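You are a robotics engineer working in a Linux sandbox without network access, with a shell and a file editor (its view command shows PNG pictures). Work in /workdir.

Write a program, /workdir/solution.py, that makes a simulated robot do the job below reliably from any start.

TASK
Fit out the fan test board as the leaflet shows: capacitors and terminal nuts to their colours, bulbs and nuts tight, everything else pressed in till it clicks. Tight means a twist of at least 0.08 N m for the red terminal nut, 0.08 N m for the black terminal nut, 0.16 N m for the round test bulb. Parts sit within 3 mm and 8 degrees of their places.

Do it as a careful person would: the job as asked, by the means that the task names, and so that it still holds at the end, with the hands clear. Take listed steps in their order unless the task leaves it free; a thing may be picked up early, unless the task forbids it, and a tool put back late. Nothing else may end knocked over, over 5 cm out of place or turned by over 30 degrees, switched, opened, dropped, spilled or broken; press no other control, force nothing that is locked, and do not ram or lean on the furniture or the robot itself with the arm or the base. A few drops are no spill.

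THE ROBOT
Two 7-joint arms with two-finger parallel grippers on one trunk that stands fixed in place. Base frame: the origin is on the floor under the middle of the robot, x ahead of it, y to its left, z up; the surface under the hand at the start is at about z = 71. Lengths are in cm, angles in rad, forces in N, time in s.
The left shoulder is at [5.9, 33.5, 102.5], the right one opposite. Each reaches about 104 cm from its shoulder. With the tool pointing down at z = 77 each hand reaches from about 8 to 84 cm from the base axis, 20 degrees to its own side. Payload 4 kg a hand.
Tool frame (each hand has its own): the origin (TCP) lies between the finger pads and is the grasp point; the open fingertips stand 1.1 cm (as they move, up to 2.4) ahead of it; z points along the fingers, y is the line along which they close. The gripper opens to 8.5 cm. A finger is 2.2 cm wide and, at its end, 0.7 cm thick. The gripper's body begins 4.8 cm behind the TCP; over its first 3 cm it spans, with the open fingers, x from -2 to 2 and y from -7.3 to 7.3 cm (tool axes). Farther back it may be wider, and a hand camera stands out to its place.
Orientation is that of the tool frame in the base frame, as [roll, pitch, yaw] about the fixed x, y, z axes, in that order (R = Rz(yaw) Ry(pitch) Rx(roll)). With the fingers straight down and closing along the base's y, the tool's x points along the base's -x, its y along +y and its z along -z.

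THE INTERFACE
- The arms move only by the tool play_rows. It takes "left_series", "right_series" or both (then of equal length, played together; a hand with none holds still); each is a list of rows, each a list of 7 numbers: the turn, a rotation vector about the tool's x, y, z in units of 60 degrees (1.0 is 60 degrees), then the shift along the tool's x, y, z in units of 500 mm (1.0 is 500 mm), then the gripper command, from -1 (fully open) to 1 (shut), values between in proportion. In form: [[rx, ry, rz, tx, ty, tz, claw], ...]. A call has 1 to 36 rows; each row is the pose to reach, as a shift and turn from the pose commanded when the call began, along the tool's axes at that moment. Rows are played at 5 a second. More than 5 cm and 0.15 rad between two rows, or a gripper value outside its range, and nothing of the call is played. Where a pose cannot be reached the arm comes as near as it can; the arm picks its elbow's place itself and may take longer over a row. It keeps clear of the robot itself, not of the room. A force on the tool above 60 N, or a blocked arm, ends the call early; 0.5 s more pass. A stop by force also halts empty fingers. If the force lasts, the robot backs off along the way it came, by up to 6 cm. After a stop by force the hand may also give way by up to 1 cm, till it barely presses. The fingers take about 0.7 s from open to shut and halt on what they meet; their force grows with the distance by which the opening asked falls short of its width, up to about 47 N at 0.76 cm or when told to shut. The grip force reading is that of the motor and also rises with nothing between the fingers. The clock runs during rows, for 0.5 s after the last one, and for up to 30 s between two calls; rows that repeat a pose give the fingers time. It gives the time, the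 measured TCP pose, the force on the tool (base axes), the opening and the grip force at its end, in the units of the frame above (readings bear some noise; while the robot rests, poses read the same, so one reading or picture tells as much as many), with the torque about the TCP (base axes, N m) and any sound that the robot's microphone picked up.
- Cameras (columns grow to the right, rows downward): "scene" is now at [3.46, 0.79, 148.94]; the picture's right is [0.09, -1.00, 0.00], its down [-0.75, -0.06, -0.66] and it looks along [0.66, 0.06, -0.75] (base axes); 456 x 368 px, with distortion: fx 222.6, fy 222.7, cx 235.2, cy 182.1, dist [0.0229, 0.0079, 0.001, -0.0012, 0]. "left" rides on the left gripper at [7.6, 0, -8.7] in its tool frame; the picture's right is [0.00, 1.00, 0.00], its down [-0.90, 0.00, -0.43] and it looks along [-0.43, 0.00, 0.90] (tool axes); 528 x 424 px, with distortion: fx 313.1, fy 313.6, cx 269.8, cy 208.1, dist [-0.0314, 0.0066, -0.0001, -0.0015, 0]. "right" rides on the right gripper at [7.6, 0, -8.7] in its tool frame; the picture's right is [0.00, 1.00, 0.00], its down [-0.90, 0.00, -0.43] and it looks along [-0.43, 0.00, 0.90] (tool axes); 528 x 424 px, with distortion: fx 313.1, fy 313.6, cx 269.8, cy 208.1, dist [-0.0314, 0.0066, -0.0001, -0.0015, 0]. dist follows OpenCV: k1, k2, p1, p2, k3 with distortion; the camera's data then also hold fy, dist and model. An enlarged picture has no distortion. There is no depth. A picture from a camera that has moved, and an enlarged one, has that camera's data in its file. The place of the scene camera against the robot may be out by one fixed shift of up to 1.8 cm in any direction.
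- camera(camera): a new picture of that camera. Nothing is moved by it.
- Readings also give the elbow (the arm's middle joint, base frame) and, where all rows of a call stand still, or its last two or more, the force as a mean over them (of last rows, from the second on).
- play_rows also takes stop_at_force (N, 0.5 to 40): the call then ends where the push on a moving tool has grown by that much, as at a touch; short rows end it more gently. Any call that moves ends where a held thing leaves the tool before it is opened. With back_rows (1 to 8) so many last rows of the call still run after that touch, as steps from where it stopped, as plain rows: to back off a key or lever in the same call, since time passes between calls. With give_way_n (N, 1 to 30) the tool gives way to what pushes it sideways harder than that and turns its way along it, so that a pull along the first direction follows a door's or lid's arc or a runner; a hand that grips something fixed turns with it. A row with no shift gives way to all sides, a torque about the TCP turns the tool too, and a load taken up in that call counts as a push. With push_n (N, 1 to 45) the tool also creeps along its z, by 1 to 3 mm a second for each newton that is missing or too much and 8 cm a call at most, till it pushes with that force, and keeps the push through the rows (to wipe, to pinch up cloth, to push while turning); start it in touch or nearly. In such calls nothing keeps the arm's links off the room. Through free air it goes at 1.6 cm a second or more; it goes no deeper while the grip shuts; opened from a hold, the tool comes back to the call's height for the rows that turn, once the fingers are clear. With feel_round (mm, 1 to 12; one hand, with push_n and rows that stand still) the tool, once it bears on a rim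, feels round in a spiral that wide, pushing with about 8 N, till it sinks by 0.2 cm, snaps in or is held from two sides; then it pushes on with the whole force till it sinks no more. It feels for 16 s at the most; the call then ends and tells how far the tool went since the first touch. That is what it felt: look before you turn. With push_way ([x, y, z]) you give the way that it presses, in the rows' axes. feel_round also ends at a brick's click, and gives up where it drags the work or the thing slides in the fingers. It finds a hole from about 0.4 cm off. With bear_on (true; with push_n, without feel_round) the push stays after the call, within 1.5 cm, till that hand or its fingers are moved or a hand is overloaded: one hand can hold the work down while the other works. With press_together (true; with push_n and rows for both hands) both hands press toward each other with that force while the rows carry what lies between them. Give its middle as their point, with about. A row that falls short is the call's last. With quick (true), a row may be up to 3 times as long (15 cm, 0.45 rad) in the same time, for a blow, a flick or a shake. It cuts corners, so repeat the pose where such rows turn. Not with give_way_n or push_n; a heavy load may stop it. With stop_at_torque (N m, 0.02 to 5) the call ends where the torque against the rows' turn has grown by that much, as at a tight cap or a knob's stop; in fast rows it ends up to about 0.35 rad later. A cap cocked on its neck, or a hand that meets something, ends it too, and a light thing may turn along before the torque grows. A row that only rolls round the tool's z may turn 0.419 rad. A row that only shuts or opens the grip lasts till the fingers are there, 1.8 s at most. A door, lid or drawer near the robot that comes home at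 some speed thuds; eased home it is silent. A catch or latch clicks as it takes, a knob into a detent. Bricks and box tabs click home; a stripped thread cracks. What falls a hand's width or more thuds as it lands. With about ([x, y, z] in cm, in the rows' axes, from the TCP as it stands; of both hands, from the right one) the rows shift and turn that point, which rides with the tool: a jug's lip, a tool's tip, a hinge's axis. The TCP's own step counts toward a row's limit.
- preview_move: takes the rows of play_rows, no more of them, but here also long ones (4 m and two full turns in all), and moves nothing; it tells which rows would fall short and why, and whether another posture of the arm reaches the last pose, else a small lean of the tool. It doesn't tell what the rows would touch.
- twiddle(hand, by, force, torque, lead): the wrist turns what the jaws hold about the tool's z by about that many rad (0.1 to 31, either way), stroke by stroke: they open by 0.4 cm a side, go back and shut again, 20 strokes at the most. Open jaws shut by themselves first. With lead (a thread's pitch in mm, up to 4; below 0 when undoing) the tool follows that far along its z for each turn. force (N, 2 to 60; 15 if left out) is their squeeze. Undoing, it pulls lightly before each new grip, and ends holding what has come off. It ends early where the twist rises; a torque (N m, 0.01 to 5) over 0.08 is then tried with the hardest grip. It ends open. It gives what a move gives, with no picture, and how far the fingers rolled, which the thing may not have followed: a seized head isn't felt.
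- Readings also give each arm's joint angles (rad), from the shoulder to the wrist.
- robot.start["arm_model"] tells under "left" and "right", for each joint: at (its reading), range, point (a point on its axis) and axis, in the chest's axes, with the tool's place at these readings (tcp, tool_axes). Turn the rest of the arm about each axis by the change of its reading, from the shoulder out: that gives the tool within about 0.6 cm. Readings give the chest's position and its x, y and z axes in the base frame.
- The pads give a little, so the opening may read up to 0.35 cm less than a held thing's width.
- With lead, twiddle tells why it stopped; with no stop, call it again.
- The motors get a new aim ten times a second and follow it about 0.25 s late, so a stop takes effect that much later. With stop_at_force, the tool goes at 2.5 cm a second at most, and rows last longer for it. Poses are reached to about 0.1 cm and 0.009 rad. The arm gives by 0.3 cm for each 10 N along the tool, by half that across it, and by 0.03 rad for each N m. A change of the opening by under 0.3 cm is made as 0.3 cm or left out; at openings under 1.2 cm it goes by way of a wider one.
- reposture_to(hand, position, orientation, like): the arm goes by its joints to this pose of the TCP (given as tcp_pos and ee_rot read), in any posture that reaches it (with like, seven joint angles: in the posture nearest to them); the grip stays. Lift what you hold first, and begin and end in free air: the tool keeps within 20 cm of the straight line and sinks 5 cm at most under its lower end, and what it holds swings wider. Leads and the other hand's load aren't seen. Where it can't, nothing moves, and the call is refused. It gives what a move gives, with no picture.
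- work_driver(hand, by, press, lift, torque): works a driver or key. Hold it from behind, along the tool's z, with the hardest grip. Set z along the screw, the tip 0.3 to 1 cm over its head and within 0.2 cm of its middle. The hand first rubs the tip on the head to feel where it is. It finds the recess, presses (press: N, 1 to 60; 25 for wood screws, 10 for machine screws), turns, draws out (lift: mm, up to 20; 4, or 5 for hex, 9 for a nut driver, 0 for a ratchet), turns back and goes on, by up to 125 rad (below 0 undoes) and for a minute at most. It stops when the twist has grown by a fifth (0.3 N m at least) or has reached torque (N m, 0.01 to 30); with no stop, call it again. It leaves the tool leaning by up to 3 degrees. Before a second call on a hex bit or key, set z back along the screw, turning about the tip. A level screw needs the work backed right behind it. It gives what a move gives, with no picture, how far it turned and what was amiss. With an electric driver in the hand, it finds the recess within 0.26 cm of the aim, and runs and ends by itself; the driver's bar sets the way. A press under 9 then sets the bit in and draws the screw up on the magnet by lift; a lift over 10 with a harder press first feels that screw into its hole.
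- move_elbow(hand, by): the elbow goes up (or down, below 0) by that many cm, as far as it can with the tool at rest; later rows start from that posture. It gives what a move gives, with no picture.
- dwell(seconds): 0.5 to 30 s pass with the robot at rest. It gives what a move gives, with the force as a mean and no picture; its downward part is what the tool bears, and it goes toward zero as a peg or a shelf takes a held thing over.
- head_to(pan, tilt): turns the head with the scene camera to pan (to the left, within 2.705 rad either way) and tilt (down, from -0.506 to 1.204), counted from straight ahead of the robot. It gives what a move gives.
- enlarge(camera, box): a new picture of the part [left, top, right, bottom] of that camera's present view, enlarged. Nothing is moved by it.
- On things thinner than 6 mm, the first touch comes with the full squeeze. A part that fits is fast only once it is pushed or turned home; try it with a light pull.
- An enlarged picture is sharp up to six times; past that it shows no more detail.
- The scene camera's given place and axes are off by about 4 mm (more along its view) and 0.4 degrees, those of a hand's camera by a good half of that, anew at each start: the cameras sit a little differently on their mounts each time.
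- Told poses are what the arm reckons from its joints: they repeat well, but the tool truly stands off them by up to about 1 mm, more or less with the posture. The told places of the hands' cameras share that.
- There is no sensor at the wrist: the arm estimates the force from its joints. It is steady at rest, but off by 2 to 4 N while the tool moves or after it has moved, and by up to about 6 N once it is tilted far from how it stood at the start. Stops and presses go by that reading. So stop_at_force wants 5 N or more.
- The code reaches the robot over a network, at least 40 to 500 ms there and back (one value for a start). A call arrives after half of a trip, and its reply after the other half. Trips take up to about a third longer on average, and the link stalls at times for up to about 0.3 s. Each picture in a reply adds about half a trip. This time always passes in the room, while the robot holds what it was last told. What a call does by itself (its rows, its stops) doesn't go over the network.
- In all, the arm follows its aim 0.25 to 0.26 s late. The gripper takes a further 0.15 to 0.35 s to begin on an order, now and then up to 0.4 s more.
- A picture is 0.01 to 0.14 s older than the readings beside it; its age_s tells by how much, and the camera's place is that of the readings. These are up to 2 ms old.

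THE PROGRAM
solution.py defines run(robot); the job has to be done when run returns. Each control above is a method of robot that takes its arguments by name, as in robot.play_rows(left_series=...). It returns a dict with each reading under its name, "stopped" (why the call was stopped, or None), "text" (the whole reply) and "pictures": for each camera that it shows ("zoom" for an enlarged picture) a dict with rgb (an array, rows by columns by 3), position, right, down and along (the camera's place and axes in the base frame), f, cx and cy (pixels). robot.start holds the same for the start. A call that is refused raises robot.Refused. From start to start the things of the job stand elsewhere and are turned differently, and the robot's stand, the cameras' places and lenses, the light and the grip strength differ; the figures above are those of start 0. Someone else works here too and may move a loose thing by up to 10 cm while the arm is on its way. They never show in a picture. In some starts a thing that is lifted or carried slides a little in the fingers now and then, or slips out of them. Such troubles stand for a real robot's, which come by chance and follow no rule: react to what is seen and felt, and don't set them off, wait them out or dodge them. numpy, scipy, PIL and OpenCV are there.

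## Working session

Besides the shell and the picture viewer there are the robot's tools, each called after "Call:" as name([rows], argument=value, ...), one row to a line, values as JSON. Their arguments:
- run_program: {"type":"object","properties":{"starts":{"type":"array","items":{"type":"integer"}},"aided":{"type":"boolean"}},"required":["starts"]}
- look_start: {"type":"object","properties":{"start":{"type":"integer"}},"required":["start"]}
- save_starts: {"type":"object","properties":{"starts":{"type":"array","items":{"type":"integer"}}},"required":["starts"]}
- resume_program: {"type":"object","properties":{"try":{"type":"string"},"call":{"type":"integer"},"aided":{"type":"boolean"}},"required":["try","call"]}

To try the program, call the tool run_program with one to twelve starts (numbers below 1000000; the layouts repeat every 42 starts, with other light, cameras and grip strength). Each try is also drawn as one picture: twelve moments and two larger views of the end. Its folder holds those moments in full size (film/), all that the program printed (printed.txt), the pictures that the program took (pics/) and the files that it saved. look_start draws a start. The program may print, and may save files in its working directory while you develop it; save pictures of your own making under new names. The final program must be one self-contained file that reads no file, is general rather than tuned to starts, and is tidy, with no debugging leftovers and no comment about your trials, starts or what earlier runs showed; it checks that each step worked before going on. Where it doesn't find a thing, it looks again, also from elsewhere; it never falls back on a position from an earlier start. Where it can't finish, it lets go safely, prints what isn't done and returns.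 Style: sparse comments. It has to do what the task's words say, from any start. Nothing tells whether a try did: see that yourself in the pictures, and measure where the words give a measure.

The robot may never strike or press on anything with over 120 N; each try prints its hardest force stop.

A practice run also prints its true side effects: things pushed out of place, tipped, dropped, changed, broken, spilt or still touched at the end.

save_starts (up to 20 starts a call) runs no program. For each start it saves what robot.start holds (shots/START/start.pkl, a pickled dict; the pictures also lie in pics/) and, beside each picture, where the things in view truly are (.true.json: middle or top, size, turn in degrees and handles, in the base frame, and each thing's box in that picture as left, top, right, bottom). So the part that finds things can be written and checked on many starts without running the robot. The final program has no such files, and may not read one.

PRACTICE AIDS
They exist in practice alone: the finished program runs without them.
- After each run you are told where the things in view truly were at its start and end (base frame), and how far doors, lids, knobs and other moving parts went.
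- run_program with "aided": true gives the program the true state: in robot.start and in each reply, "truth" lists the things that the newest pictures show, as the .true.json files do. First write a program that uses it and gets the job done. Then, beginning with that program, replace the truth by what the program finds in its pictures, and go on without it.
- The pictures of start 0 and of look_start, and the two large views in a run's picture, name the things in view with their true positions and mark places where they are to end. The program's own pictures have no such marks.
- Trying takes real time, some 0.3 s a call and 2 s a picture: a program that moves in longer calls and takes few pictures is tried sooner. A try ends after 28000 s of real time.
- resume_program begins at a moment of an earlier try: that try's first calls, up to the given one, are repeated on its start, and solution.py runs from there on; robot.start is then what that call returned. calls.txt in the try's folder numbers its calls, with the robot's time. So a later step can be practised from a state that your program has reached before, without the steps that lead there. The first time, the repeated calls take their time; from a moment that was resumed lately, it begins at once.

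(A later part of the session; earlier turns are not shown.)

```bash
cd /workdir && sed -n 400,711p dev/g_job.py
```

```text
        self.let_go(arm, 0.35)
        self.draw_out(arm)

    def give_up_place(self, job, why):
        part, job.part = job.part, None
        part.T = self.bench.board @ job.seat
        part.lose()
        raise Setback(f"the {job.kind.name} {why}")

    def press_in(self, arm, job):
        """Presses the held part home as hard as the grip bears."""
        if not self.clicked:
            arm.press(26)
            note('  PUSHED', job.kind.name, (inv(self.bench.board @ job.seat) @ arm.load)[:3, 3], angle(arm.load[:3, 2], EZ) / DEG, self.clicked, arm.reading('contact_force'))  #D
            arm.press(3)
        if not self.clicked:
            arm.doubt = "touched"
            self.check_grasp(arm)
            if not self.has_entered(arm, job, True):
                raise Setback(f"the {job.kind.name} slid in the fingers")
        job.done = self.clicked
        self.leave_in_place(arm, job)

    def thumb(self, job):
        """Presses on the part's top with shut fingers till it clicks."""
        bench, shape = self.bench, job.kind.shape
        tilts = np.array([0, 15, -15, 30, -30])
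        R = about(EY, tilts * DEG) @ FINGERS_DOWN
        edge = np.stack([0.9 * np.sign(-R[:, 2, 0].round(3)), 0 * tilts, fingertip(0) + 0 * tilts], 1)
        tips = Grasps(pose(R, shape.high[2] * EZ - np.einsum("nij,nj->ni", R, edge)), 0 * tilts, 0.02 * np.abs(tilts))
        relief, poses = Relief(bench, job.part), job.seat @ pose(yaws(30 if job.kind.round else 90))
        costs = np.array([hold_costs(arm, relief, bench.board @ poses, tips, 47, 2.0, (0.0,))[0] for arm in self.arms])
        costs += [[[0.003 * gap(arm.T, bench.board @ job.seat)[0] + 0.1 * gap(arm.T, bench.board @ T @ tips.G[0])[1]]
                   for T in poses] for arm in self.arms]
        if not np.isfinite(costs.min()):
            return
        side, turned, k = np.unravel_index(costs.argmin(), costs.shape)
        arm, home = self.arms[side], poses[turned] @ tips.G[k]
        self.go(arm, bench.board @ shift(z=job.depth + 4) @ home, Relief(bench), 4.0)
        self.check_board(arm, job, 8)
        arm.opening = 0.0
        arm.creep(bench.board @ shift(z=job.proud + 0.7) @ home)
        arm.creep(bench.board @ shift(z=-0.9) @ home, 0.2)
        touch = (inv(bench.board) @ arm.T - home)[2, 3]
        note('  thumb touches', touch, 'expected', job.proud)  #D
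        for force in (18, 28, 37, 45, 25, 45):  # rises gently; only the last press has a run-up
            if not self.clicked and -0.6 < touch < job.depth - job.entry + 0.25:
                arm.press(force)
                note('  THUMB', job.kind.name, arm.side, tilts[k], force, (inv(bench.board) @ arm.T - home)[:3, 3], self.clicked, arm.reading('contact_force'))  #D
        if touch > -0.6:
            arm.press(3)
        job.done, job.proud = self.clicked, float(np.clip((inv(bench.board) @ arm.T - home)[2, 3], 0, job.depth))
        arm.move(bench.board @ shift(z=job.depth + 4) @ home, 1.5)
        if touch <= -0.6 and not job.done:
            self.give_up_place(job, "is not in its place")

    def catch_thread(self, arm, job, relief):
        """Turns the held part under light pressure, so that a light pull no longer lifts it."""
        axis, globe = (self.bench.board @ job.seat)[:3, 3], job.kind.shape.globe
        for _ in range(2):
            if globe:  # the socket holds the foot, so the bulb stands straight once its globe is over the middle
                arm.push(5, line_to(arm.T, moved(arm.T, (axis - apply(arm.load, globe[1])) * (1, 1, 0)), 0.1))
            start, pivot = arm.T, axis if globe else arm.load[:3, 3]
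            ahead = np.array(swivel(start, pivot, np.clip(arm.roll_left, 0.05, 2.2)))
            free = np.isfinite(relief.crowding(ahead, hand_cloud(float(arm.grasp.width), 0.35)))
            free[:4] = True
            arm.push(7, [start, *ahead[:np.argmin([*(free & arm.link.is_steady(ahead)), False])]])
            arm.press(3)
            note('  THREAD', gap(start, arm.T)[1], 'height', self.height(arm, job), (axis - apply(arm.load, job.kind.shape.middle))[:2])  #D
            if not self.has_entered(arm, job) or arm.is_held_down():
                break
            arm.play(swivel(arm.T, pivot, -gap(start, arm.T)[1]))
            arm.creep(moved(start, -0.5 * EZ), 0.12)
        if not self.has_entered(arm, job):
            raise Setback(f"the thread of the {job.kind.name} does not catch")
        self.leave_in_place(arm, job)

    def screw(self, job):
        """Turns a threaded part down, stroke by stroke, till the twist shows that it is tight."""
        bench, relief, is_nut = self.bench, Relief(self.bench, job.part), job.kind.family == "nut"
        plans = [(*strokes(arm, relief, bench.board @ job.seat, TURNING[job.kind.family]), arm) for arm in self.arms]
        _, grasp, first, last, arm = min(plans, key=lambda plan: plan[0] + 0.003 * gap(plan[4].T, bench.board)[0])
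        if grasp is None:
            raise Setback(f"no hand can turn the {job.kind.name}")
        note('  turn', arm.side, first, last, _, round(angle(grasp.G[:3, 2], -EZ) / DEG))  #D

        def hold(by=0.0):
            height = max(0.0, job.proud - job.turned / (2 * np.pi) * job.pitch)
            return bench.board @ job.seat @ pose(about(EZ, first - by), height * EZ) @ grasp.G

        def sweep(start, end):
            angles = np.linspace(start, end, int(abs(end - start) / (0.38 if is_nut else 0.12)) + 2)[1:]
            if is_nut:
                return [arm.T @ pose(about(EZ, a - start)) for a in angles]
            return [moved(hold(a), -EZ * max(0, a - start) / (2 * np.pi) * job.pitch) for a in angles]

        self.go(arm, moved(hold((first - last) / 2), 5 * EZ), Relief(bench), grasp.width + 0.7)
        arm.play(swivel(arm.T, (bench.board @ job.seat)[:3, 3], (last - first) / 2))  # winds the wrist the right way
        self.check_board(arm, job, 8)
        if not self.reach_down(arm, hold(), Relief(bench)):
            return self.draw_out(arm)
        stops, limit = 0, job.turned + 1.6 * job.run
        while job.turned < limit:
            before = arm.T
            if is_nut and job.turned > job.run + 2:
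                reply = arm.call("twiddle", hand=arm.side, by=min(first - last, 2.0), lead=10 * job.pitch, torque=0.16)
                job.done, by = "torque asked" in str(reply["stopped"]), reply.get("fingers rolled", 0)
                arm.opening = grasp.width + 0.7
            else:
                arm.grip(grasp.width - (0.4 if is_nut else 0.6))
                if abs(arm.width - grasp.width) > 0.36:
                    arm.grip(grasp.width + 0.7)
                    break
                before, rows = arm.T, sweep(0, np.clip(arm.roll_left, 0.3, first - last))
                why = arm.play(rows) if is_nut else arm.play(rows, stop_at_torque=0.35)
                by = (0.4 - rotvec(arm.T[:3, :3] @ before[:3, :3].T)[2]) % (2 * np.pi) - 0.4
                stops = stops + 1 if why and by < 0.6 else 0
                job.done = not is_nut and by < 0.25 and stops >= (2 if job.turned > 0.95 * job.run else 4)
                note('  STROKE', by, job.turned, arm.T[2, 3] - hold()[2, 3], arm.width, arm.reading('moment'), arm.reading('contact_force'), arm.reading('grasp_force'))  #D
                is_jammed = np.linalg.norm(arm.reading("contact_force")) > 16
                arm.grip(grasp.width + 0.7)
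                if is_jammed and not job.done:
                    break
            job.turned += max(by, 0.3)
            if job.done:
                break
            arm.play(sweep((0.4 - rotvec(arm.T[:3, :3] @ hold()[:3, :3].T)[2]) % (2 * np.pi) - 0.4, 0))
            arm.move(hold())
        note('  SCREWED', job.kind.name, job.turned, job.done)  #D
        arm.move(moved(arm.T, 5 * EZ), 1)

    def tug(self, job):
        """Takes hold of a part that would not go home and pulls lightly: if it is loose, it comes out again."""
        bench, part = self.bench, job.part
        part.T = bench.board @ job.seat
        planner = Planner(self.arms, bench, part, job)
        arm = min(self.arms, key=lambda arm: planner.seat_costs[arm].min())
        grasp = planner.grasps[planner.seat_costs[arm].argmin()]
        place = shift(z=job.proud) @ inv(bench.board) @ planner.seating(arm, single(grasp))[1][0] @ grasp.G
        self.go(arm, bench.board @ shift(z=5) @ place, Relief(bench), grasp.width + 0.7)
        self.check_board(arm, job, 8)
        if not (self.reach_down(arm, bench.board @ place, Relief(bench)) and self.shut(arm, part, grasp)):
            self.draw_out(arm)
            self.give_up_place(job, "does not stand as it should")
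        if arm.is_held_down():
            job.done = not job.pitch and job.proud < 0.2
            self.let_go(arm, 0.35)
            part.held = False
        else:
            job.part = part.bay = None
        self.draw_out(arm)

    # ------------------------------------------------------------ the order of work

    def choose(self, job):
        """The part of the job's kind that is easiest to fit, and how to take it."""
        bench = self.bench
        for part in bench.parts:
            if part.T is None and part.astray:
                part.astray = False
                self.inspect(part.last_seen, 13)
        if not any(p.kind is job.kind for p in bench.loose()):
            self.seek(next(p for p in bench.parts if p.kind is job.kind and p.bay is None))
        for part in bench.loose():
            if job.takes(part.kind, part.T, bench.board):
                job.receive(part, bench.board)
                raise Setback(f"the {part.kind.name} already stands in its place")
        plans = [(p, Planner(self.arms, bench, p, job).from_rest(p.T)) for p in bench.loose() if p.kind is job.kind]
        return min(plans, key=lambda plan: plan[1].cost + plan[0].setbacks)

    def make_room(self, part, step, job):
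        """For a part that is hard to take or to fit: what to move to a clearing first, if that is the better way."""
        planner, seat = Planner(self.arms, self.bench, part, job), (self.bench.board @ job.seat)[:3, 3]
        shifted, fitting = planner.to_clearing(), min(costs.min() for costs in planner.seat_costs.values())
        ways = [(step.cost, part, step), (shifted.cost + max(4.5, fitting), part, shifted)]
        for near in self.bench.loose():
            if near is not part and np.linalg.norm(near.centre - [part.centre, seat], axis=1).min() < 8:
                shifted = Planner(self.arms, self.bench, near, job).to_clearing()
                freed = Planner(self.arms, self.bench, part, job, near).from_rest(part.T)
                ways.append((shifted.cost + freed.cost + 1.5, near, shifted))
        note('  ways', [(round(float(c), 1), p.kind.name) for c, p, _ in ways])  #D
        return min(ways, key=first_of)[1:]

    def work_free(self, part, job):
        """For a part that no proper grasp reaches: slides it free, or gives a makeshift way to lift it out."""
        planner, phase = Planner(self.arms, self.bench, part, job), part.setbacks % 3
        step = planner.rescue() if phase == 1 else Step()
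        if step.action or phase != 2 and self.nudge(part, planner):
            return step
        eased = Planner(self.arms, self.bench, part, job)
        eased.relief.relax(min(0.35, 0.1 + 0.05 * part.setbacks))
        step = min(eased.to_clearing(), eased.rescue())
        note('  RELAXED', part.setbacks, step.cost)  #D
        if step.action or phase == 2 and self.nudge(part, planner):
            return step
        part.lose()
        raise Setback(f"there is no way to take the {part.kind.name}")

    def fetch(self, job):
        part, step = self.choose(job)
        if step.cost > 6.5:
            part, step = self.make_room(part, step, job)
        if not step.action:
            step = self.work_free(part, job)
        if not step.action:
            return
        plan_note(job, step)  #D
        self.pick(part, step)
        if step.action == "shift" and part.held:
            self.put_aside(step.arm)
            part.setbacks += 1

    def bring(self, job):
        """Takes a part of the job's kind to its place, a step at a time."""
        for _ in range(16):
            arm = next((arm for arm in self.arms if arm.part), None)
            if arm is None:
                self.fetch(job)
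                continue
            planner = Planner(self.arms, self.bench, arm.part, job)
            step = planner.from_hand(arm) if arm.part.kind is job.kind else Step()
            plan_note(job, step)  #D
            self.readings["clicked"] = False
            if not step.action:
                arm.part.bad_holds.append(arm.grasp)
                self.put_aside(arm)
            elif step.action == "hand over":
                self.hand_over(arm, step, planner)
            elif step.action == "set down":
                self.set_down(arm, step, planner.relief)
            elif self.insert(arm, job, step, planner.relief):
                return self.catch_thread(arm, job, planner.relief) if job.pitch else self.press_in(arm, job)
        raise Setback(f"the {job.kind.name} does not get to its place")

    def recover(self, job, afresh):
        """Gives up a part that has slipped out and gets the hands clear; afresh also puts a held part down."""
        for arm in self.arms:
            part, arm.part = arm.part, None
            if part:
                arm.grip(arm.opening)
                part.T = arm.load
                in_place = job.takes(part.kind, part.T, self.bench.board)
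                if in_place and (not arm.pinches or self.clicked or arm.is_held_down()):
                    arm.part, job.done = part, self.clicked
                    self.leave_in_place(arm, job)
                elif arm.pinches:
                    arm.part, arm.doubt = part, "failed" if arm.doubt != "new" else "new"
                else:
                    part.lose()
            arm.rise(Relief(self.bench))
        for arm in self.arms:
            if arm.part and afresh:
                part = arm.part
                part.bad_holds.append(arm.grasp)
                self.put_aside(arm)
                if part.T is not None:
                    part.lose()

    def work(self, job):
        checkpoint(self, job)  #D
        self.readings["clicked"] = False
        deadline = self.readings["time"] + 900
        for attempt in range(8):
            try:
                if job.part is None:
                    self.bring(job)
                for step in (self.screw if job.pitch else self.thumb, self.tug):
                    if not job.done:
                        step(job)
            except TROUBLE as trouble:
                note('SETBACK', trouble if isinstance(trouble, Setback) else traceback.format_exc())  #D
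                job.trouble = trouble
                with contextlib.suppress(*TROUBLE):
                    self.recover(job, attempt % 2 == 1)
                if isinstance(trouble, Missing):
                    return
            if job.done or self.readings["time"] > deadline:
                return

    def stand_back(self):
        """Puts down whatever is held and takes the hands clear."""
        for arm in self.arms:
            with contextlib.suppress(*TROUBLE):
                if arm.part:
                    self.put_aside(arm)
            with contextlib.suppress(*TROUBLE):
                arm.rise(Relief(self.bench))
                arm.opening = arm.opening if arm.part else 8.5
                arm.park(Relief(self.bench))

    def run(self):
        try:
            self.take_stock()
            regulator = next(job for job in self.jobs if job.kind.name == "regulator")
            twice_each = [job for job in self.jobs for _ in range(2)]
            for job in twice_each + self.jobs:  # only what fails twice is put off till the end
                if skip(job): continue  #D
                if not job.done and (job.kind.name != "knob" or regulator.part):
                    self.work(job)
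        except Setback as setback:
            print(setback)
        checkpoint(self, None)  #D
        if self.bench.board is not None:
            self.stand_back()
        for job in self.jobs:
            if not job.done:
                print("Not done:", job, f"({job.trouble})" if job.trouble else "")


def run(robot):
    begin(robot)  #D
    Fitter(robot).run()
```

```bash
cd /workdir && sed -n 245,330p dev/f_plan.py; cat dev/off.py dev/replay.py dev/z_debug.py dev/mk.py
```

```text
    return best


class Planner:
    """Finds the cheapest route for a part: straight in, through the other hand, or by way of a free spot."""

    def __init__(self, arms, bench, part, job, *without):
        self.arms, self.bench, self.part, self.kind, self.job = arms, bench, part, part.kind, job
        self.relief, self.grasps, self.ends = Relief(bench, part, *without), grasps_of(part.kind.family), {}
        self.here = next((arm.T for arm in arms if arm.part is part), part.T)[:3, 3]
        for bad in part.bad_holds:
            alike = (self.grasps.width == bad.width) & (np.abs(self.grasps.G[:, 2, 2] - bad.G[2, 2]) < 0.25)
            self.grasps = Grasps(self.grasps.G, self.grasps.width, self.grasps.flaw + 0.7 * alike)

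    def other(self, arm):
        return self.arms[self.arms[0] is arm]

    def seating(self, arm, grasps):
        """The cost of fitting the part with each grasp, and the best of the poses that come to the same."""
        poses, family = self.bench.board @ self.job.seat @ self.kind.twins, self.kind.family
        cost = hold_costs(arm, self.relief, poses, grasps, 9 if family == "nut" else 47, 2.0, (0.35,))[0]
        pinch = grasps.G[:, :3, 3] + grasps.G[:, :3, 2] * (fingertip(grasps.width) - 0.7)[:, None]
        cost += grasps.flaw + 0.8 * np.linalg.norm(pinch[:, :2], axis=1)
        if family == "bulb":  # the camera has to see the base past the globe
            eye = unit(apply(grasps.G, arm.mount[None, :3, 3])[:, 0] - self.kind.shape.globe[1])
            cost += 0.1 * (54 - np.arccos(eye[:, 2]) / DEG).clip(0, 25)
        if family in ("nut", "bulb"):
            use = np.isfinite(cost)
            cost[use] += np.where(arm.link.is_steady((poses[:, None] @ grasps.G)[use]), 0, np.inf)
            ahead = np.mean([np.roll(cost, k, 0).clip(None, 12) for k in range(7)], 0)
            cost = np.where(np.isfinite(np.roll(cost, 3, 0)), (cost + ahead) / 2, np.inf)
        return cost.min(0), poses[cost.argmin(0)]

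    def spots(self):
        """Points of the table and the mats, and what it costs that they are uneven, hemmed in or out of the way."""
        relief, top = self.relief, self.relief.top
        spots = apply(self.bench.origin, np.array([(x, y, 0) for x in np.arange(-18, 9) for y in np.arange(-44, 45)]))
        steps = cv2.morphologyEx(top, cv2.MORPH_GRADIENT, np.ones((3, 3), np.uint8))
        level, room = (cv2.distanceTransform(np.uint8(free), cv2.DIST_L2, 5).take(relief.cells(spots)) * relief.CELL
                       for free in (steps < 0.2, top < self.bench.table + 1.2))
        spots[:, 2] = top.take(relief.cells(spots))
        return spots, (5 * (self.kind.shape.reach + 0.5 - level).clip(0) - room.clip(0, 6.5) + 20 * (room == 0)
                       + 0.2 * (np.abs(spots[:, 0] - 53) - 10).clip(0))

    def clearing(self, between_arms=False):
        """A level spot with room around it: near the part, or where both arms reach it."""
        spots, cost = self.spots
        far = 0.2 * np.abs(spots[:, 1]) if between_arms else 0.06 * np.linalg.norm(spots - self.here, axis=1)
        return spots[(cost + far).argmin()]

    def resting(self, rest, spot):
        """The part in this rest on the spot, in twelve turns."""
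        R, shape = yaws(30) @ rest, self.kind.shape
        return pose(R, spot + EZ * ((shape.middle - shape.points) @ rest[2]).max() - R @ shape.middle)

    def seat_costs(self):
        return {arm: self.seating(arm, self.grasps)[0] for arm in self.arms}

    def stands(self):
        """Where the part may be stood upright, and the cost of going on from there."""
        plate = apply(self.bench.board, np.array([-6.8, -2.5, 0]))
        is_free = np.ptp(self.relief.top.take(self.relief.cells(grid(plate, self.kind.shape.reach + 0.7, 0.15)))) < 0.1
        spots = plate if is_free else self.clearing(), self.clearing(True)
        poses = np.vstack([self.resting(UPRIGHT, spot) for spot in spots])
        onward = np.full(len(poses), np.inf)
        for arm in self.arms:
            good = np.argsort(self.seat_costs[arm])[:40]
            cost = hold_costs(arm, self.relief, poses, self.grasps[good], slacks=(0.5,))[0] + self.seat_costs[arm][good]
            onward = np.minimum(onward, cost.min(1))
        onward = onward.reshape(2, -1, 1 if self.kind.round else 6)
        return poses, SET_DOWN + (onward.min(1, keepdims=True) + np.zeros(onward.shape) + [[[0]], [[0.6]]]).ravel()

    def standing(self, arm, grasps):
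        if self.kind.family not in ("rocker", "regulator", "knob", "capacitor", "nut"):
            return np.full(len(grasps), np.inf), np.zeros((len(grasps), 4, 4))
        poses, onward = self.stands
        cost = hold_costs(arm, self.relief, poses, grasps, 47, 1.5, (0.5,))[0] + onward[:, None]
        return cost.min(0), poses[cost.argmin(0)]

    def ending(self, arm):
        """For each grasp, the cost of going on without another handover."""
        if arm not in self.ends:
            cost = self.seat_costs[arm].copy()
"""offline Fitter from a state file: F=fitter(start,'runs/.../stateNN.pkl')"""
import os; os.environ['PARTS']='a_geom b_models c_vision d_arm e_bench f_plan g_job'
exec(open('/workdir/dev/lib.py').read())
def note(*a): print(*a)
class FakeRobot:
    Refused=KeyError
    def __init__(s,k): s.start=pickle.load(open(f'/workdir/shots/{k%42}/start.pkl','rb'))
def fitter(k,path):
    f=Fitter(FakeRobot(k)); d,b=pickle.load(open(path,'rb')),f.bench
    b.board,b.origin,b.mats=d['board'],d['origin'],d['mats']; b.leaflet=d.get('leaflet',moved(b.origin,LEAFLET_PLACE-EX))
    for p,v in zip(b.parts,d['parts']): p.T,p.bay,p.last_seen,p.setbacks=v
    for j,(k,done) in zip(f.jobs,d['jobs']): j.part,j.done=None if k is None else b.parts[k],done
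    return f
SH={k.name:k.shape for k in KINDS.values()}; SH.update(board=BOARD,leaflet=LEAFLET,**MATS)
def saved(path):
    d=pickle.load(open(path,'rb')); v=View.__new__(View); v.f,v.centre,v.T=d['f'],d['centre'],d['T']; v.rgb=np.float32(cv2.imdecode(d['png'],1)); v.size=np.array(v.rgb.shape[1::-1])
    v.blinds=[(SH[s] if isinstance(s,str) else hand_shape(s),T) for s,T in d['blinds']]
    return v,d['items'],[(SH[s],T) for s,T in d['others']]
"""Replays the wide pictures of a run through the vision: F=replay('runs/032_start38')"""
exec(open('/workdir/dev/off.py').read())
import glob,json
from PIL import Image
def snap(*a,**k): pass
def restore(f): return False
def picture(f):
    p=json.load(open(f[:-4]+'.json')); p['rgb']=np.asarray(Image.open(f).convert('RGB')); return p
def wide(run): return sorted([f for f in glob.glob(f'/workdir/{run}/pics/*.png') if ('_left' in f or '_right' in f) and '/000_' not in f],key=lambda f:int(f.split('/')[-1].split('_')[0]))
def view_of(F,f):
    arm=F.arms['_right' in f]; p=picture(f); T=told_pose(p)@inv(arm.nominal)
    return View(p,T@arm.mount,arm.balance,[(hand_shape(8.5),T)])
def replay(run,k):
    F=Fitter(FakeRobot(k)); F.robot.start['pictures']={c:picture(f'/workdir/{run}/pics/000_{c}.png') for c in ('scene','left','right')}
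    for a in F.arms: a.nominal=a.mount; a.rise=lambda r:None
    F.queue=wide(run)
    F.view_from=lambda *a,**k:view_of(F,F.queue.pop(0))
    F.take_stock(); return F


# DEBUG
import os, pickle, sys, time, glob, traceback
np.set_printoptions(suppress=True, precision=2, linewidth=250)
STATE = dict(calls=0, time=0.0, snaps=0, log=None, robot=None)
def eul(T): return Rotation.from_matrix(T[:3, :3]).as_euler('xyz', degrees=True).round(1)
def note(*a):
    if STATE['log']:
        print(f"{STATE['time']:7.1f}", *[round(float(x), 2) if isinstance(x, (float, np.floating)) else x for x in a], file=STATE['log'], flush=True)
def begin(robot):
    STATE.update(log=open('log.txt', 'w'), calls_log=open('mycalls.txt', 'w'), robot=robot, time=robot.start['time'], t0=time.time())
    os.makedirs('dbg', exist_ok=True)
    for side in ('left', 'right'):
        if side not in robot.start.get('pictures', {}):
            robot.start.setdefault('pictures', {})[side] = robot.camera(camera=side)['pictures'][side]
def called(arm, control, arguments, reply):
    STATE['time'] = reply.get('time', STATE['time'])
    if control in ('camera', 'enlarge'):
        STATE['truth'] = reply.get('truth'); return
    extra = {k: v for k, v in reply.items() if not k.startswith(('time', 'stopped', 'stops so far', 'text', 'pictures', 'truth', 'chest', 'head', 'left_', 'right_', 'left joints allow', 'right joints allow'))}
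    args = {k: (len(v) if k.endswith('series') else np.round(v, 2).tolist() if not isinstance(v, str) else v) for k, v in arguments.items()}
    r = lambda n: reply.get(arm.side + '_' + n)
    print(f"{STATE['time']:7.1f}", control, args, 'p', r('tcp_pos'), 'F', r('contact_force'), 'M', r('moment'), 'w', r('gripper_width'), r('grasp_force'), 'q', r('joint angles'), (reply['stopped'] or '')[:110], extra or '', file=STATE['calls_log'], flush=True)
    if (extra and extra != {'heard': 'snap'} and 'sank and bears' not in str(reply['stopped'])) or (reply['stopped'] and not any(w in reply['stopped'] for w in ('as much as was asked', 'sank and bears'))): note('    !', arm.side, control, (reply['stopped'] or '')[:110], extra or '')
def plan_note(job, step):
    if step.action:
        tool = None if step.T is None else step.T @ step.grasp.G
        note(' >', step.action, step.arm.side, round(float(step.cost), 1), 'w', step.grasp and float(step.grasp.width), '' if tool is None else (tool[:3, 3].round(1), 'tilt', round(angle(tool[:3, 2], -EZ) / DEG)), step.slack)
def snap(tag, views, items, others=None):
    for v in views:
        im = np.clip(v.rgb[..., ::-1], 0, 255).astype('u1').copy()
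        for sh, T in items:
            if sh is LEAFLET: continue
            seen = open_edges(sh, T, v, in_line(sh, T, v, items if others is None else others), 1); P, M, role, _ = sh.contour(apply(inv(T), v.eye)); role = np.minimum(role, seen); seen = role > 0
            for q, r in zip(v.project(apply(T, P[seen])), role[seen]):
                cv2.circle(im, (int(q[0] * 16), int(q[1] * 16)), 16 if len(views) == 1 else 8, [0, (255, 255, 0), (0, 255, 255), (0, 255, 0)][r], -1, cv2.LINE_AA, 4)
        STATE['snaps'] += 1
        name = f"dbg/{STATE['time']:06.1f}_{STATE['snaps']:03d}_{tag}"
        cv2.imwrite(name + '.jpg', im)
        if len(views) == 1 or tag == 'inspect':
            names = {id(k.shape): k.name for k in KINDS.values()}; names.update({id(BOARD): 'board', id(LEAFLET): 'leaflet', id(MATS['left']): 'left', id(MATS['right']): 'right'})
            blind = lambda s: names.get(id(s)) or next(round(w / 10, 1) for w in range(90) if hand_shape.cache_info() and abs(s.corners[0][:, 1].max() + w / 20) < 0.03)
            pickle.dump(dict(png=cv2.imencode('.jpg', np.clip(v.rgb, 0, 255).astype('u1'), [1, 97])[1], f=v.f, centre=v.centre, T=v.T, blinds=[(blind(s), T) for s, T in v.blinds], items=[(names[id(s)], T) for s, T in items], others=[(names[id(s)], T) for s, T in others or []], truth=STATE.get('truth')), open(name + '.pkl', 'wb'))
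def dump(f):
    b = f.bench
    return dict(board=b.board, origin=b.origin, leaflet=b.leaflet, mats=b.mats, parts=[(p.T, p.bay, p.last_seen, p.setbacks) for p in b.parts], jobs=[(None if j.part is None else b.parts.index(j.part), j.done) for j in f.jobs], arms=[(a.mount, a.balance, a.opening, a.lens | dict(rgb=a.lens['rgb'].shape)) for a in f.arms], job=None, time=STATE['time'])
def checkpoint(f, job):
    k = (f.jobs + [None]).index(job)
    note('=====', k, job, 'cpu', round(time.process_time()), 'real', round(time.time() - STATE['t0']))
    pickle.dump(dump(f), open(f'dbg/state{k:02d}.pkl', 'wb'))
def restore(f):
    if not CFG.get('state') or f.robot.start['time'] < 1: return False
    d, b = pickle.load(open(CFG['state'], 'rb')), f.bench
    b.board, b.origin, b.mats = d['board'], d['origin'], d['mats']
    b.leaflet = d.get('leaflet', moved(b.origin, LEAFLET_PLACE))
    for p, v in zip(b.parts, d['parts']): p.T, p.bay, p.last_seen, p.setbacks = v
    for j, (k, done) in zip(f.jobs, d['jobs']): j.part, j.done = None if k is None else b.parts[k], done
    for a, v in zip(f.arms, d['arms']): a.mount, a.balance, a.opening = v[:3]
    return True
def skip(job):
    only = CFG.get('only', {}).get(int(round(STATE['robot'].start['left_tcp_pos'][0] * 100)))
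    return job.done or (only is not None and not any(w in job.kind.name for w in only.split()))
_run = run
def run(robot):
    try: _run(robot)
    except Exception: note(traceback.format_exc()); print('CRASH', traceback.format_exc()[-300:])
    note('END cpu', round(time.process_time()), 'real', round(time.time() - STATE['t0']))
def print(*a, **k):
    import builtins
    if 'file' in k: builtins.print(*a, **k)
    else: note(*a)
#!/usr/bin/env python3
"""mk.py [final] [start=kinds ...] [state=path]"""
import sys,re,pickle,py_compile
src=''.join(open(f'/workdir/dev/{f}.py').read() for f in 'a_geom b_models c_vision d_arm e_bench f_plan g_job'.split())
if 'final' in sys.argv:
    src=''.join(l for l in src.splitlines(True) if not l.rstrip().endswith('#D'))
    src=re.sub(r'\n{4,}','\n\n\n',src)
else:
    cfg={'only':{}}
    for a in sys.argv[1:]:
        k,v=a.split('=')
        if k.isdigit(): cfg['only'][int(round(pickle.load(open(f'/workdir/shots/{k}/start.pkl','rb'))['left_tcp_pos'][0]*100))]=v.replace(',',' ')
        else: cfg[k]=v
    src+=open('/workdir/dev/z_debug.py').read()+f'CFG = {cfg!r}\n'
open('/workdir/solution.py','w').write(src); py_compile.compile('/workdir/solution.py',doraise=True); print(len(src.splitlines()),'lines')
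```

```bash
cd /workdir && cat dev/e_bench.py
```

```text
# ---------------------------------------------------------------- what stands where

class Part:
    """One of the twenty parts. T is its pose while it lies loose, bay its pose on the board once it is fitted,
    trace about where it was left if it has been lost, and faith how much speaks for which of its ends is which."""

    def __init__(self, kind):
        self.kind, self.shape = kind, kind.shape
        self.T = self.bay = self.last_seen = self.trace = None
        self.held, self.astray, self.setbacks, self.bad_holds = False, False, 0, []
        self.faith, self.handled = 0.0, False

    @property
    def centre(self):
        return apply(self.T, self.shape.middle)

    def lose(self):
        self.last_seen, self.trace, self.T, self.bay = self.centre, None if self.held else self.T, None, None
        self.held, self.astray, self.setbacks = False, True, self.setbacks + 1


def overlap(kind, T, things):
    """The share of the part's core that lies inside other things."""
    P = apply(T, kind.core)
    inside = np.zeros(len(P), bool)
    for shape, U in things:
        if np.linalg.norm(apply(U, shape.middle) - P[0]) < shape.reach + 2 * kind.shape.reach:
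            inside |= shape.distance(apply(inv(U), P)) < -0.1
    return inside.mean()


class Bench:
    """The board, the two mats, the leaflet and the parts, as last seen. Origin is the middle of the bench."""

    def __init__(self, jobs):
        self.jobs, self.parts = jobs, [Part(job.kind) for job in jobs]
        self.board = self.origin = self.leaflet = None
        self.mats, self.false_finds = {}, []

    @property
    def table(self):
        return self.board[2, 3] - BOARD_HEIGHT

    def take_bearings(self, mat):
        """Reckons the bench's middle from the board or from the right mat, whichever stands more squarely."""
        T = max(self.board, moved(mat, -MAT_PLACES["right"]), key=lambda T: T[0, 0])
        self.origin = shift(*T[:2, 3], self.board[2, 3])

    def loose(self):
        return [p for p in self.parts if p.T is not None and p.bay is None and not p.held]

    def things(self, *skip):
        return [(BOARD, self.board), (LEAFLET, self.leaflet), *[(MATS[side], T) for side, T in self.mats.items()],
                *[(p.shape, self.board @ p.bay) for p in self.parts if p.bay is not None and p not in skip],
                *[(p.shape, p.T) for p in self.loose() if p not in skip]]

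    def traces(self):
        """Where lost parts may still lie beside the board."""
        return [(p.shape, p.trace) for p in self.parts if p.T is None and p.trace is not None
                and apply(p.trace, p.shape.middle)[2] < self.board[2, 3]]

    def grounds(self, centre, radius, on_board):
        """Free points of the table, the mats and perhaps the plate around a spot, grouped by how a part leans there."""
        P = grid([*centre[:2], self.table], radius, 0.25)
        (x, y, _), (behind, aside, _) = (apply(inv(T), P).T for T in (self.origin, self.leaflet))
        P = P[(x > -23) & (y > -50) & ((behind < 0) | (np.abs(aside) > LEAFLET.high[1]))]
        over = (np.abs(apply(inv(self.board), P)[:, :2]) < (11.3, 16.3)).all(1)
        P[over, 2] = self.board[2, 3]
        P = P if on_board else P[~over]
        for shape, T in self.things():
            if shape.reach < 5:
                near = np.nonzero(np.linalg.norm(P - apply(T, shape.middle), axis=1) < shape.reach)[0]
                P = np.delete(P, near[shape.distance(apply(inv(T), P[near] + 1.1 * EZ)) < 0], 0)
        slopes = []
        for T in self.mats.values():
            beyond = apply(inv(T), P)[:, [0, 1, 0, 1]] * (1, 1, -1, -1) - np.tile(MAT_SIZE, 2) / 2
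            for k, out in enumerate((EX, EY, -EX, -EY)):
                edge = (beyond.argmax(1) == k) & (np.abs(beyond[:, k] - 0.5) < 1.2) & (P[:, 2] < T[2, 3])
                slopes.append((about(T[:3, :3] @ np.cross(EZ, out), 18 * DEG),
                               P[edge] + np.outer(MAT_HEIGHT - 0.33 * beyond[edge, k], EZ)))
            P[:, 2] = np.maximum(P[:, 2], T[2, 3] * (beyond.max(1) < 0.2))
        return [(UPRIGHT, P), *slopes]

    def places(self, kind, grounds, fallen):
        places = [(rest, *ground) for rest in (kind.rests if fallen else kind.usual) for ground in grounds]
        mat = self.mats.get("right" if kind.name == "lens" else "left")
        if kind.in_holder and mat is not None:
            height, play = kind.in_holder + kind.shape.low[2], 1.25 * (kind.name == "link")
            spots = [grid(apply(mat, np.array([*at, height])), play, 0.25) for at in HOLDERS[kind.name]]
            places.append((UPRIGHT, UPRIGHT, np.vstack(spots)))
        if fallen and kind.name == "fuse":
            across_bases = [grid((-ROW, y, 0.9), 1.5, 0.25) for y in (FUSE_BAYS[1:] + FUSE_BAYS[:-1]) / 2]
            places.append((ON_SIDE, UPRIGHT, apply(self.board, np.vstack(across_bases))))
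        for job in self.jobs:
            if fallen and job.kind is kind and not job.part:
                heights = np.arange(0, job.depth + 0.3, 0.25) + kind.shape.low[2]
                places.append((UPRIGHT, UPRIGHT, apply(self.board @ job.seat, np.outer(heights, EZ))))
        return places

    def is_seated(self, kind, T):
        return any(job.takes(kind, T, self.board) for job in self.jobs if not job.part)

    def miss(self, part, score):
        """Gives up a part that was not to be had; if it also looked wrong close up, that is held against the spot."""
        is_false, last_seen = score < DOUBTFUL and part.setbacks, part.last_seen
        if is_false:
            self.false_finds.append((part.kind, part.T))
        part.lose()
        if is_false and last_seen is not None:
            part.last_seen = last_seen

    def likelihood(self, kind, T):
        """Less than 1 for an unusual pose, and for a spot where such a part has been taken to be in error."""
        errors = sum(k is kind and kind.differ(T, U)[0] < 2.5 for k, U in self.false_finds)
        handled = any(p.handled for p in self.parts if p.kind is kind and p.bay is None)
        toppled = T[2, 2] < (-0.9 if handled else min(rest[2, 2] for rest in kind.usual) - 0.6)
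        return 0.7 ** errors * (0.8 if toppled else 0.55 if self.is_seated(kind, T) else 1)

    def least_score(self, kind):
        """What it takes for a find to be believed; each false one asks for more."""
        return min(SURE, DOUBTFUL + 0.04 * sum(k is kind for k, _ in self.false_finds))

    def settle(self, kind, T, views, others, rough=True):
        """Fits a guess to the pictures that show it; gives its score and its pose."""
        top = apply(T, kind.shape.middle)[None] + 0.5 * EZ
        views = [v for v in views if v.clear(top, [(BOARD, self.board)] * int(top[0, 2] < self.board[2, 3]))[0]]
        if len(views) < 2:
            return None, T
        if rough:
            T = fit(kind.shape, T, views, (0.45, 0.35, 0.25), belief((1, 1, 0.1), (0.025, 0.025, 0.3)), others, 3)
        T = fit(kind.shape, T, views, (0.3, 0.2, 0.15, 0.1), belief((1, 1, 0.4), (0.15, 0.15, 0.3)), others, 2)
        return judge(kind.shape, T, views, others, kind.colour), T

    def check_mats(self, views, centre):
        """Seeks a mat near the centre afresh, in case it has been moved."""
        for side, T in self.mats.items():
            if np.linalg.norm((T[:3, 3] - centre)[:2]) < 22:
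                others = [(shape, U) for shape, U in self.things() if shape is not MATS[side]]
                score = judge(MATS[side], T, views, others, COLOURS.index("mat"))
                found = locate(MATS[side], "mat", T, views, 13, 30, others) if score < 0.3 else (0, T)
                note('  mat', side, score, found[0], (found[1] - T)[:2, 3])  #D
                if found[0] > max(0.25, score + 0.08):
                    self.mats[side] = found[1]

    def sort_out(self, views, centre, radius, wanted, fallen):
        """Checks the parts that the pictures should show, then seeks the missing ones of the wanted kinds."""
        for part in self.loose():
            score, T = self.settle(part.kind, part.T, views, self.things(part), False)
            is_near = np.abs(part.centre - centre)[:2].max() < radius - 0.5
            if score is not None and (is_near or not GONE < score <= SURE):  # a poor view from afar proves nothing
                part.last_seen, part.T = part.centre, T if score > SURE else None
        missing = [p for p in self.parts if p.T is None and p.bay is None and not p.held and p.kind.name in wanted]
        if not missing:
            return
        cues, known, found = [Cues(v, 1.0) for v in views], self.things(), []
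        grounds = self.grounds(centre, radius, fallen)
        for kind in dict.fromkeys(p.kind for p in missing):
            count = sum(p.kind is kind for p in missing)
            tries = guesses(kind, self.places(kind, grounds, fallen), cues, 8 + 5 * count + 6 * fallen)
            found += [(*self.settle(kind, T, views, known), kind) for T in tries]
        found = [(score * self.likelihood(kind, T), T, kind) for score, T, kind in found if score]
        for score, T, kind in sorted(found, key=first_of, reverse=True):
            part = next((p for p in missing if p.kind is kind and score > self.least_score(kind)), None)
            others = self.things()[int(self.is_seated(kind, T)):]
            if part and overlap(kind, T, others) < (0.25 if kind.name == "bulb" else 0.1):
                part.T, part.trace, part.faith = T, None, 0.5 if fallen else 1.5
                missing.remove(part)
                part.score = score  #D
        self.left_over = found  #D
        for part in self.loose():
            score, T = self.settle(part.kind, part.T, views, self.things(part), False)
            part.T = T if score and score > SURE else part.T
            for view in views if part.kind.family == "capacitor" else ():
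                part.T = right_way_round(part, part.T, view, self.things(part))


SURE, DOUBTFUL, GONE = 0.3, 0.22, 0.12
CLOSE_UP = (0.2, 0.14, 0.1, 0.07, 0.05)


def close_fit(shape, T, view, others, info, wide=()):
    return fit(shape, T, [view], wide + CLOSE_UP, info, others, play=0.005)


def end_over_end(T, length):
    return T @ pose(about(EY, np.pi), length * EZ)


def end_vote(kind, T, view, others):
    """How much the colour of a capacitor's visible end speaks for this pose; below zero it speaks against it."""
    ends = (0, -1), (kind.shape.high[2], 1)
    facing, z, out = max((unit(view.eye - apply(T, z * EZ)) @ T[:3, 2] * out, z, out) for z, out in ends)
    disc, rim = (apply(T, r * yaws(18)[:, 0] + z * EZ) for r in (0.5, 1.1))
    disc = disc[view.clear(disc, in_line(kind.shape, T, view, others))]
    if facing < 0.22 or len(disc) < 8:
        return 0.0
    colour = np.median(view.colours(disc), 0) + 10
    if kind.name.startswith("white"):  # the metal end can glare, so a bright end proves little
        return out * np.clip(5 - 8 * colour.mean() / np.percentile(view.colours(rim).mean(1) + 10, 70), -1, 3)
    hue = np.array(PALETTE[COLOURS[kind.colour]][:2])
    return out * np.clip(4 - 8 * np.log(colour[:2] / colour[1:]) @ hue / (hue @ hue), -3, 3)


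def right_way_round(part, T, view, others):
    """The pose, turned end over end once the pictures taken so far speak against it."""
    kind, shape = part.kind, part.shape

    def edge_vote(lengths):
        tries = [close_fit(shape, end_over_end(T, z), view, others, belief(0.2, 0.02)) for z in lengths]
        best, U = max(((support(shape, U, view, others), U) for U in tries), key=first_of)
        return U, support(shape, T, view, others) - best

    if kind.family == "capacitor":
        other, vote = end_over_end(T, shape.high[2]), end_vote(kind, T, view, others)
        if vote and kind.name.startswith("white") and np.linalg.norm(view.eye - T[:3, 3]) < 0.025 * view.f:
            edges = edge_vote([shape.high[2]])[1]
            vote += np.clip(edges - np.clip(edges, -5, 5), -3, 3)
    elif kind.family == "rocker":
        other, edges = edge_vote([2.6, shape.high[2]])
        vote = np.clip(edges / 2, -3, 3)
    else:
        return T
    faith = min(part.faith + vote, 4)
    part.faith = abs(faith)
    if faith < 0 or vote < 0: note('  FAITH', part.kind.name, faith, vote)  #D
    return T if faith >= 0 else other


# Per reason for doubt: the margin by which a slid pose has to fit better (0: none is sought), what a turn in the
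# fingers costs for each rad, and how many degrees it may come to.
DOUBTS = {None: (0, 20, 0), "new": (6, 20, 8), "touched": (0, 6, 0), "failed": (4.5, 4, 35),
          "slid": (0.5, 20, 35), "knocked": (0.5, 5, 35), "swung": (0.5, 3, 122)}


def fit_held(kind, expected, tool, width, view, others, doubt):
    """The pose of a held part: one of the expected, of which the first is the likeliest, unless it has slid."""
    shape, axes, by_globe = kind.shape, tool[:3, :3], kind.name == "bulb" and width > 3.6
    margin, stiffness, widest = DOUBTS[doubt]
    tight = belief((0.1, 0.06, 0.15), (0.015, 0.025, 0.015), axes)
    loose = belief((0.4, 0.06, 0.4), (0.015, 0.01 if by_globe else 0.25, 0.015), axes)
    core = apply(inv(tool) @ expected[0], kind.core)
    outside = np.maximum(np.abs(core[:, 0]) - 1.1, core[:, 2] - fingertip(width)).clip(0)
    pivot = tool @ pose(None, core[outside < outside.min() + 0.1].mean(0))

    def rank(T):
        turned = min(kind.differ(T, U)[1] for U in expected)
        too_far = max(0, turned - (widest + 4) * DEG) if margin else 0
        return support(shape, T, view, others) - stiffness * turned - 60 * too_far

    stayed = [close_fit(shape, T, view, others, tight) for T in expected]
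    best = stayed[np.argmax([rank(T) - 1.5 * k for k, T in enumerate(stayed)])]
    RATIO[:] = [rank(T) for T in stayed]  #D
    if margin:
        swings = [0] if by_globe else np.linspace(-widest, widest, 1 + 2 * int(np.ceil(widest / 17.5)))
        shifts = [(0, 0, 0), *(0.6 * about(EY, np.arange(0, 360, 45 if by_globe else 90) * DEG)[:, 0])]
        tries = [pivot @ pose(about(EY, a * DEG), d) @ inv(pivot) @ expected[0] for a in swings for d in shifts]
        tries = sorted((fit(shape, T, [view], (0.45, 0.3, 0.2), loose, others, 2, 0.005) for T in tries), key=rank)
        slid = max((close_fit(shape, T, view, others, loose) for T in tries[-7:] + expected), key=rank)
        sagged = max((close_fit(shape, moved(expected[0], -d * straight_up(tool)), view, others, tight)
                      for d in (0.2, 0.35, 0.5, 0.7)), key=rank)
        RATIO.extend([rank(slid), rank(sagged)])  #D
        slid = sagged if rank(sagged) + 2 > rank(slid) else slid  # sinking under its weight is the likelier
        best = slid if rank(slid) > rank(best) + np.clip(rank(best) + 1.5, 0.5, margin) else best
    return point_bulb(shape, best, axes[:, 1], view, others) if by_globe else best


def point_bulb(shape, T, closing, view, others):
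    """Swings a bulb about its globe to where the picture shows its base, unless that is hidden."""
    globe, across = apply(T, shape.globe[1]), np.cross(closing, T[:3, 2])
    if angle(view.eye - globe, T[:3, 2]) < 46 * DEG or not view.clear(apply(T, EZ[None]), others)[0]:
        return T
    swings = [(a, 0) for a in np.arange(-39, 40, 1.5)]
    swings += itertools.product(range(-39, 40, 3), (-12, -8, -4, 4, 8, 12))
    tries = [pose(turn((a * closing + b * across) * DEG), globe) @ moved(T, -globe) for a, b in swings]
    scores = np.array([support(shape, U, view, others, 0.25, 0.08) for U in tries])
    return tries[(scores - np.abs(swings) @ (0.08, 0.12)).argmax()]


RATIO = []  #D
```

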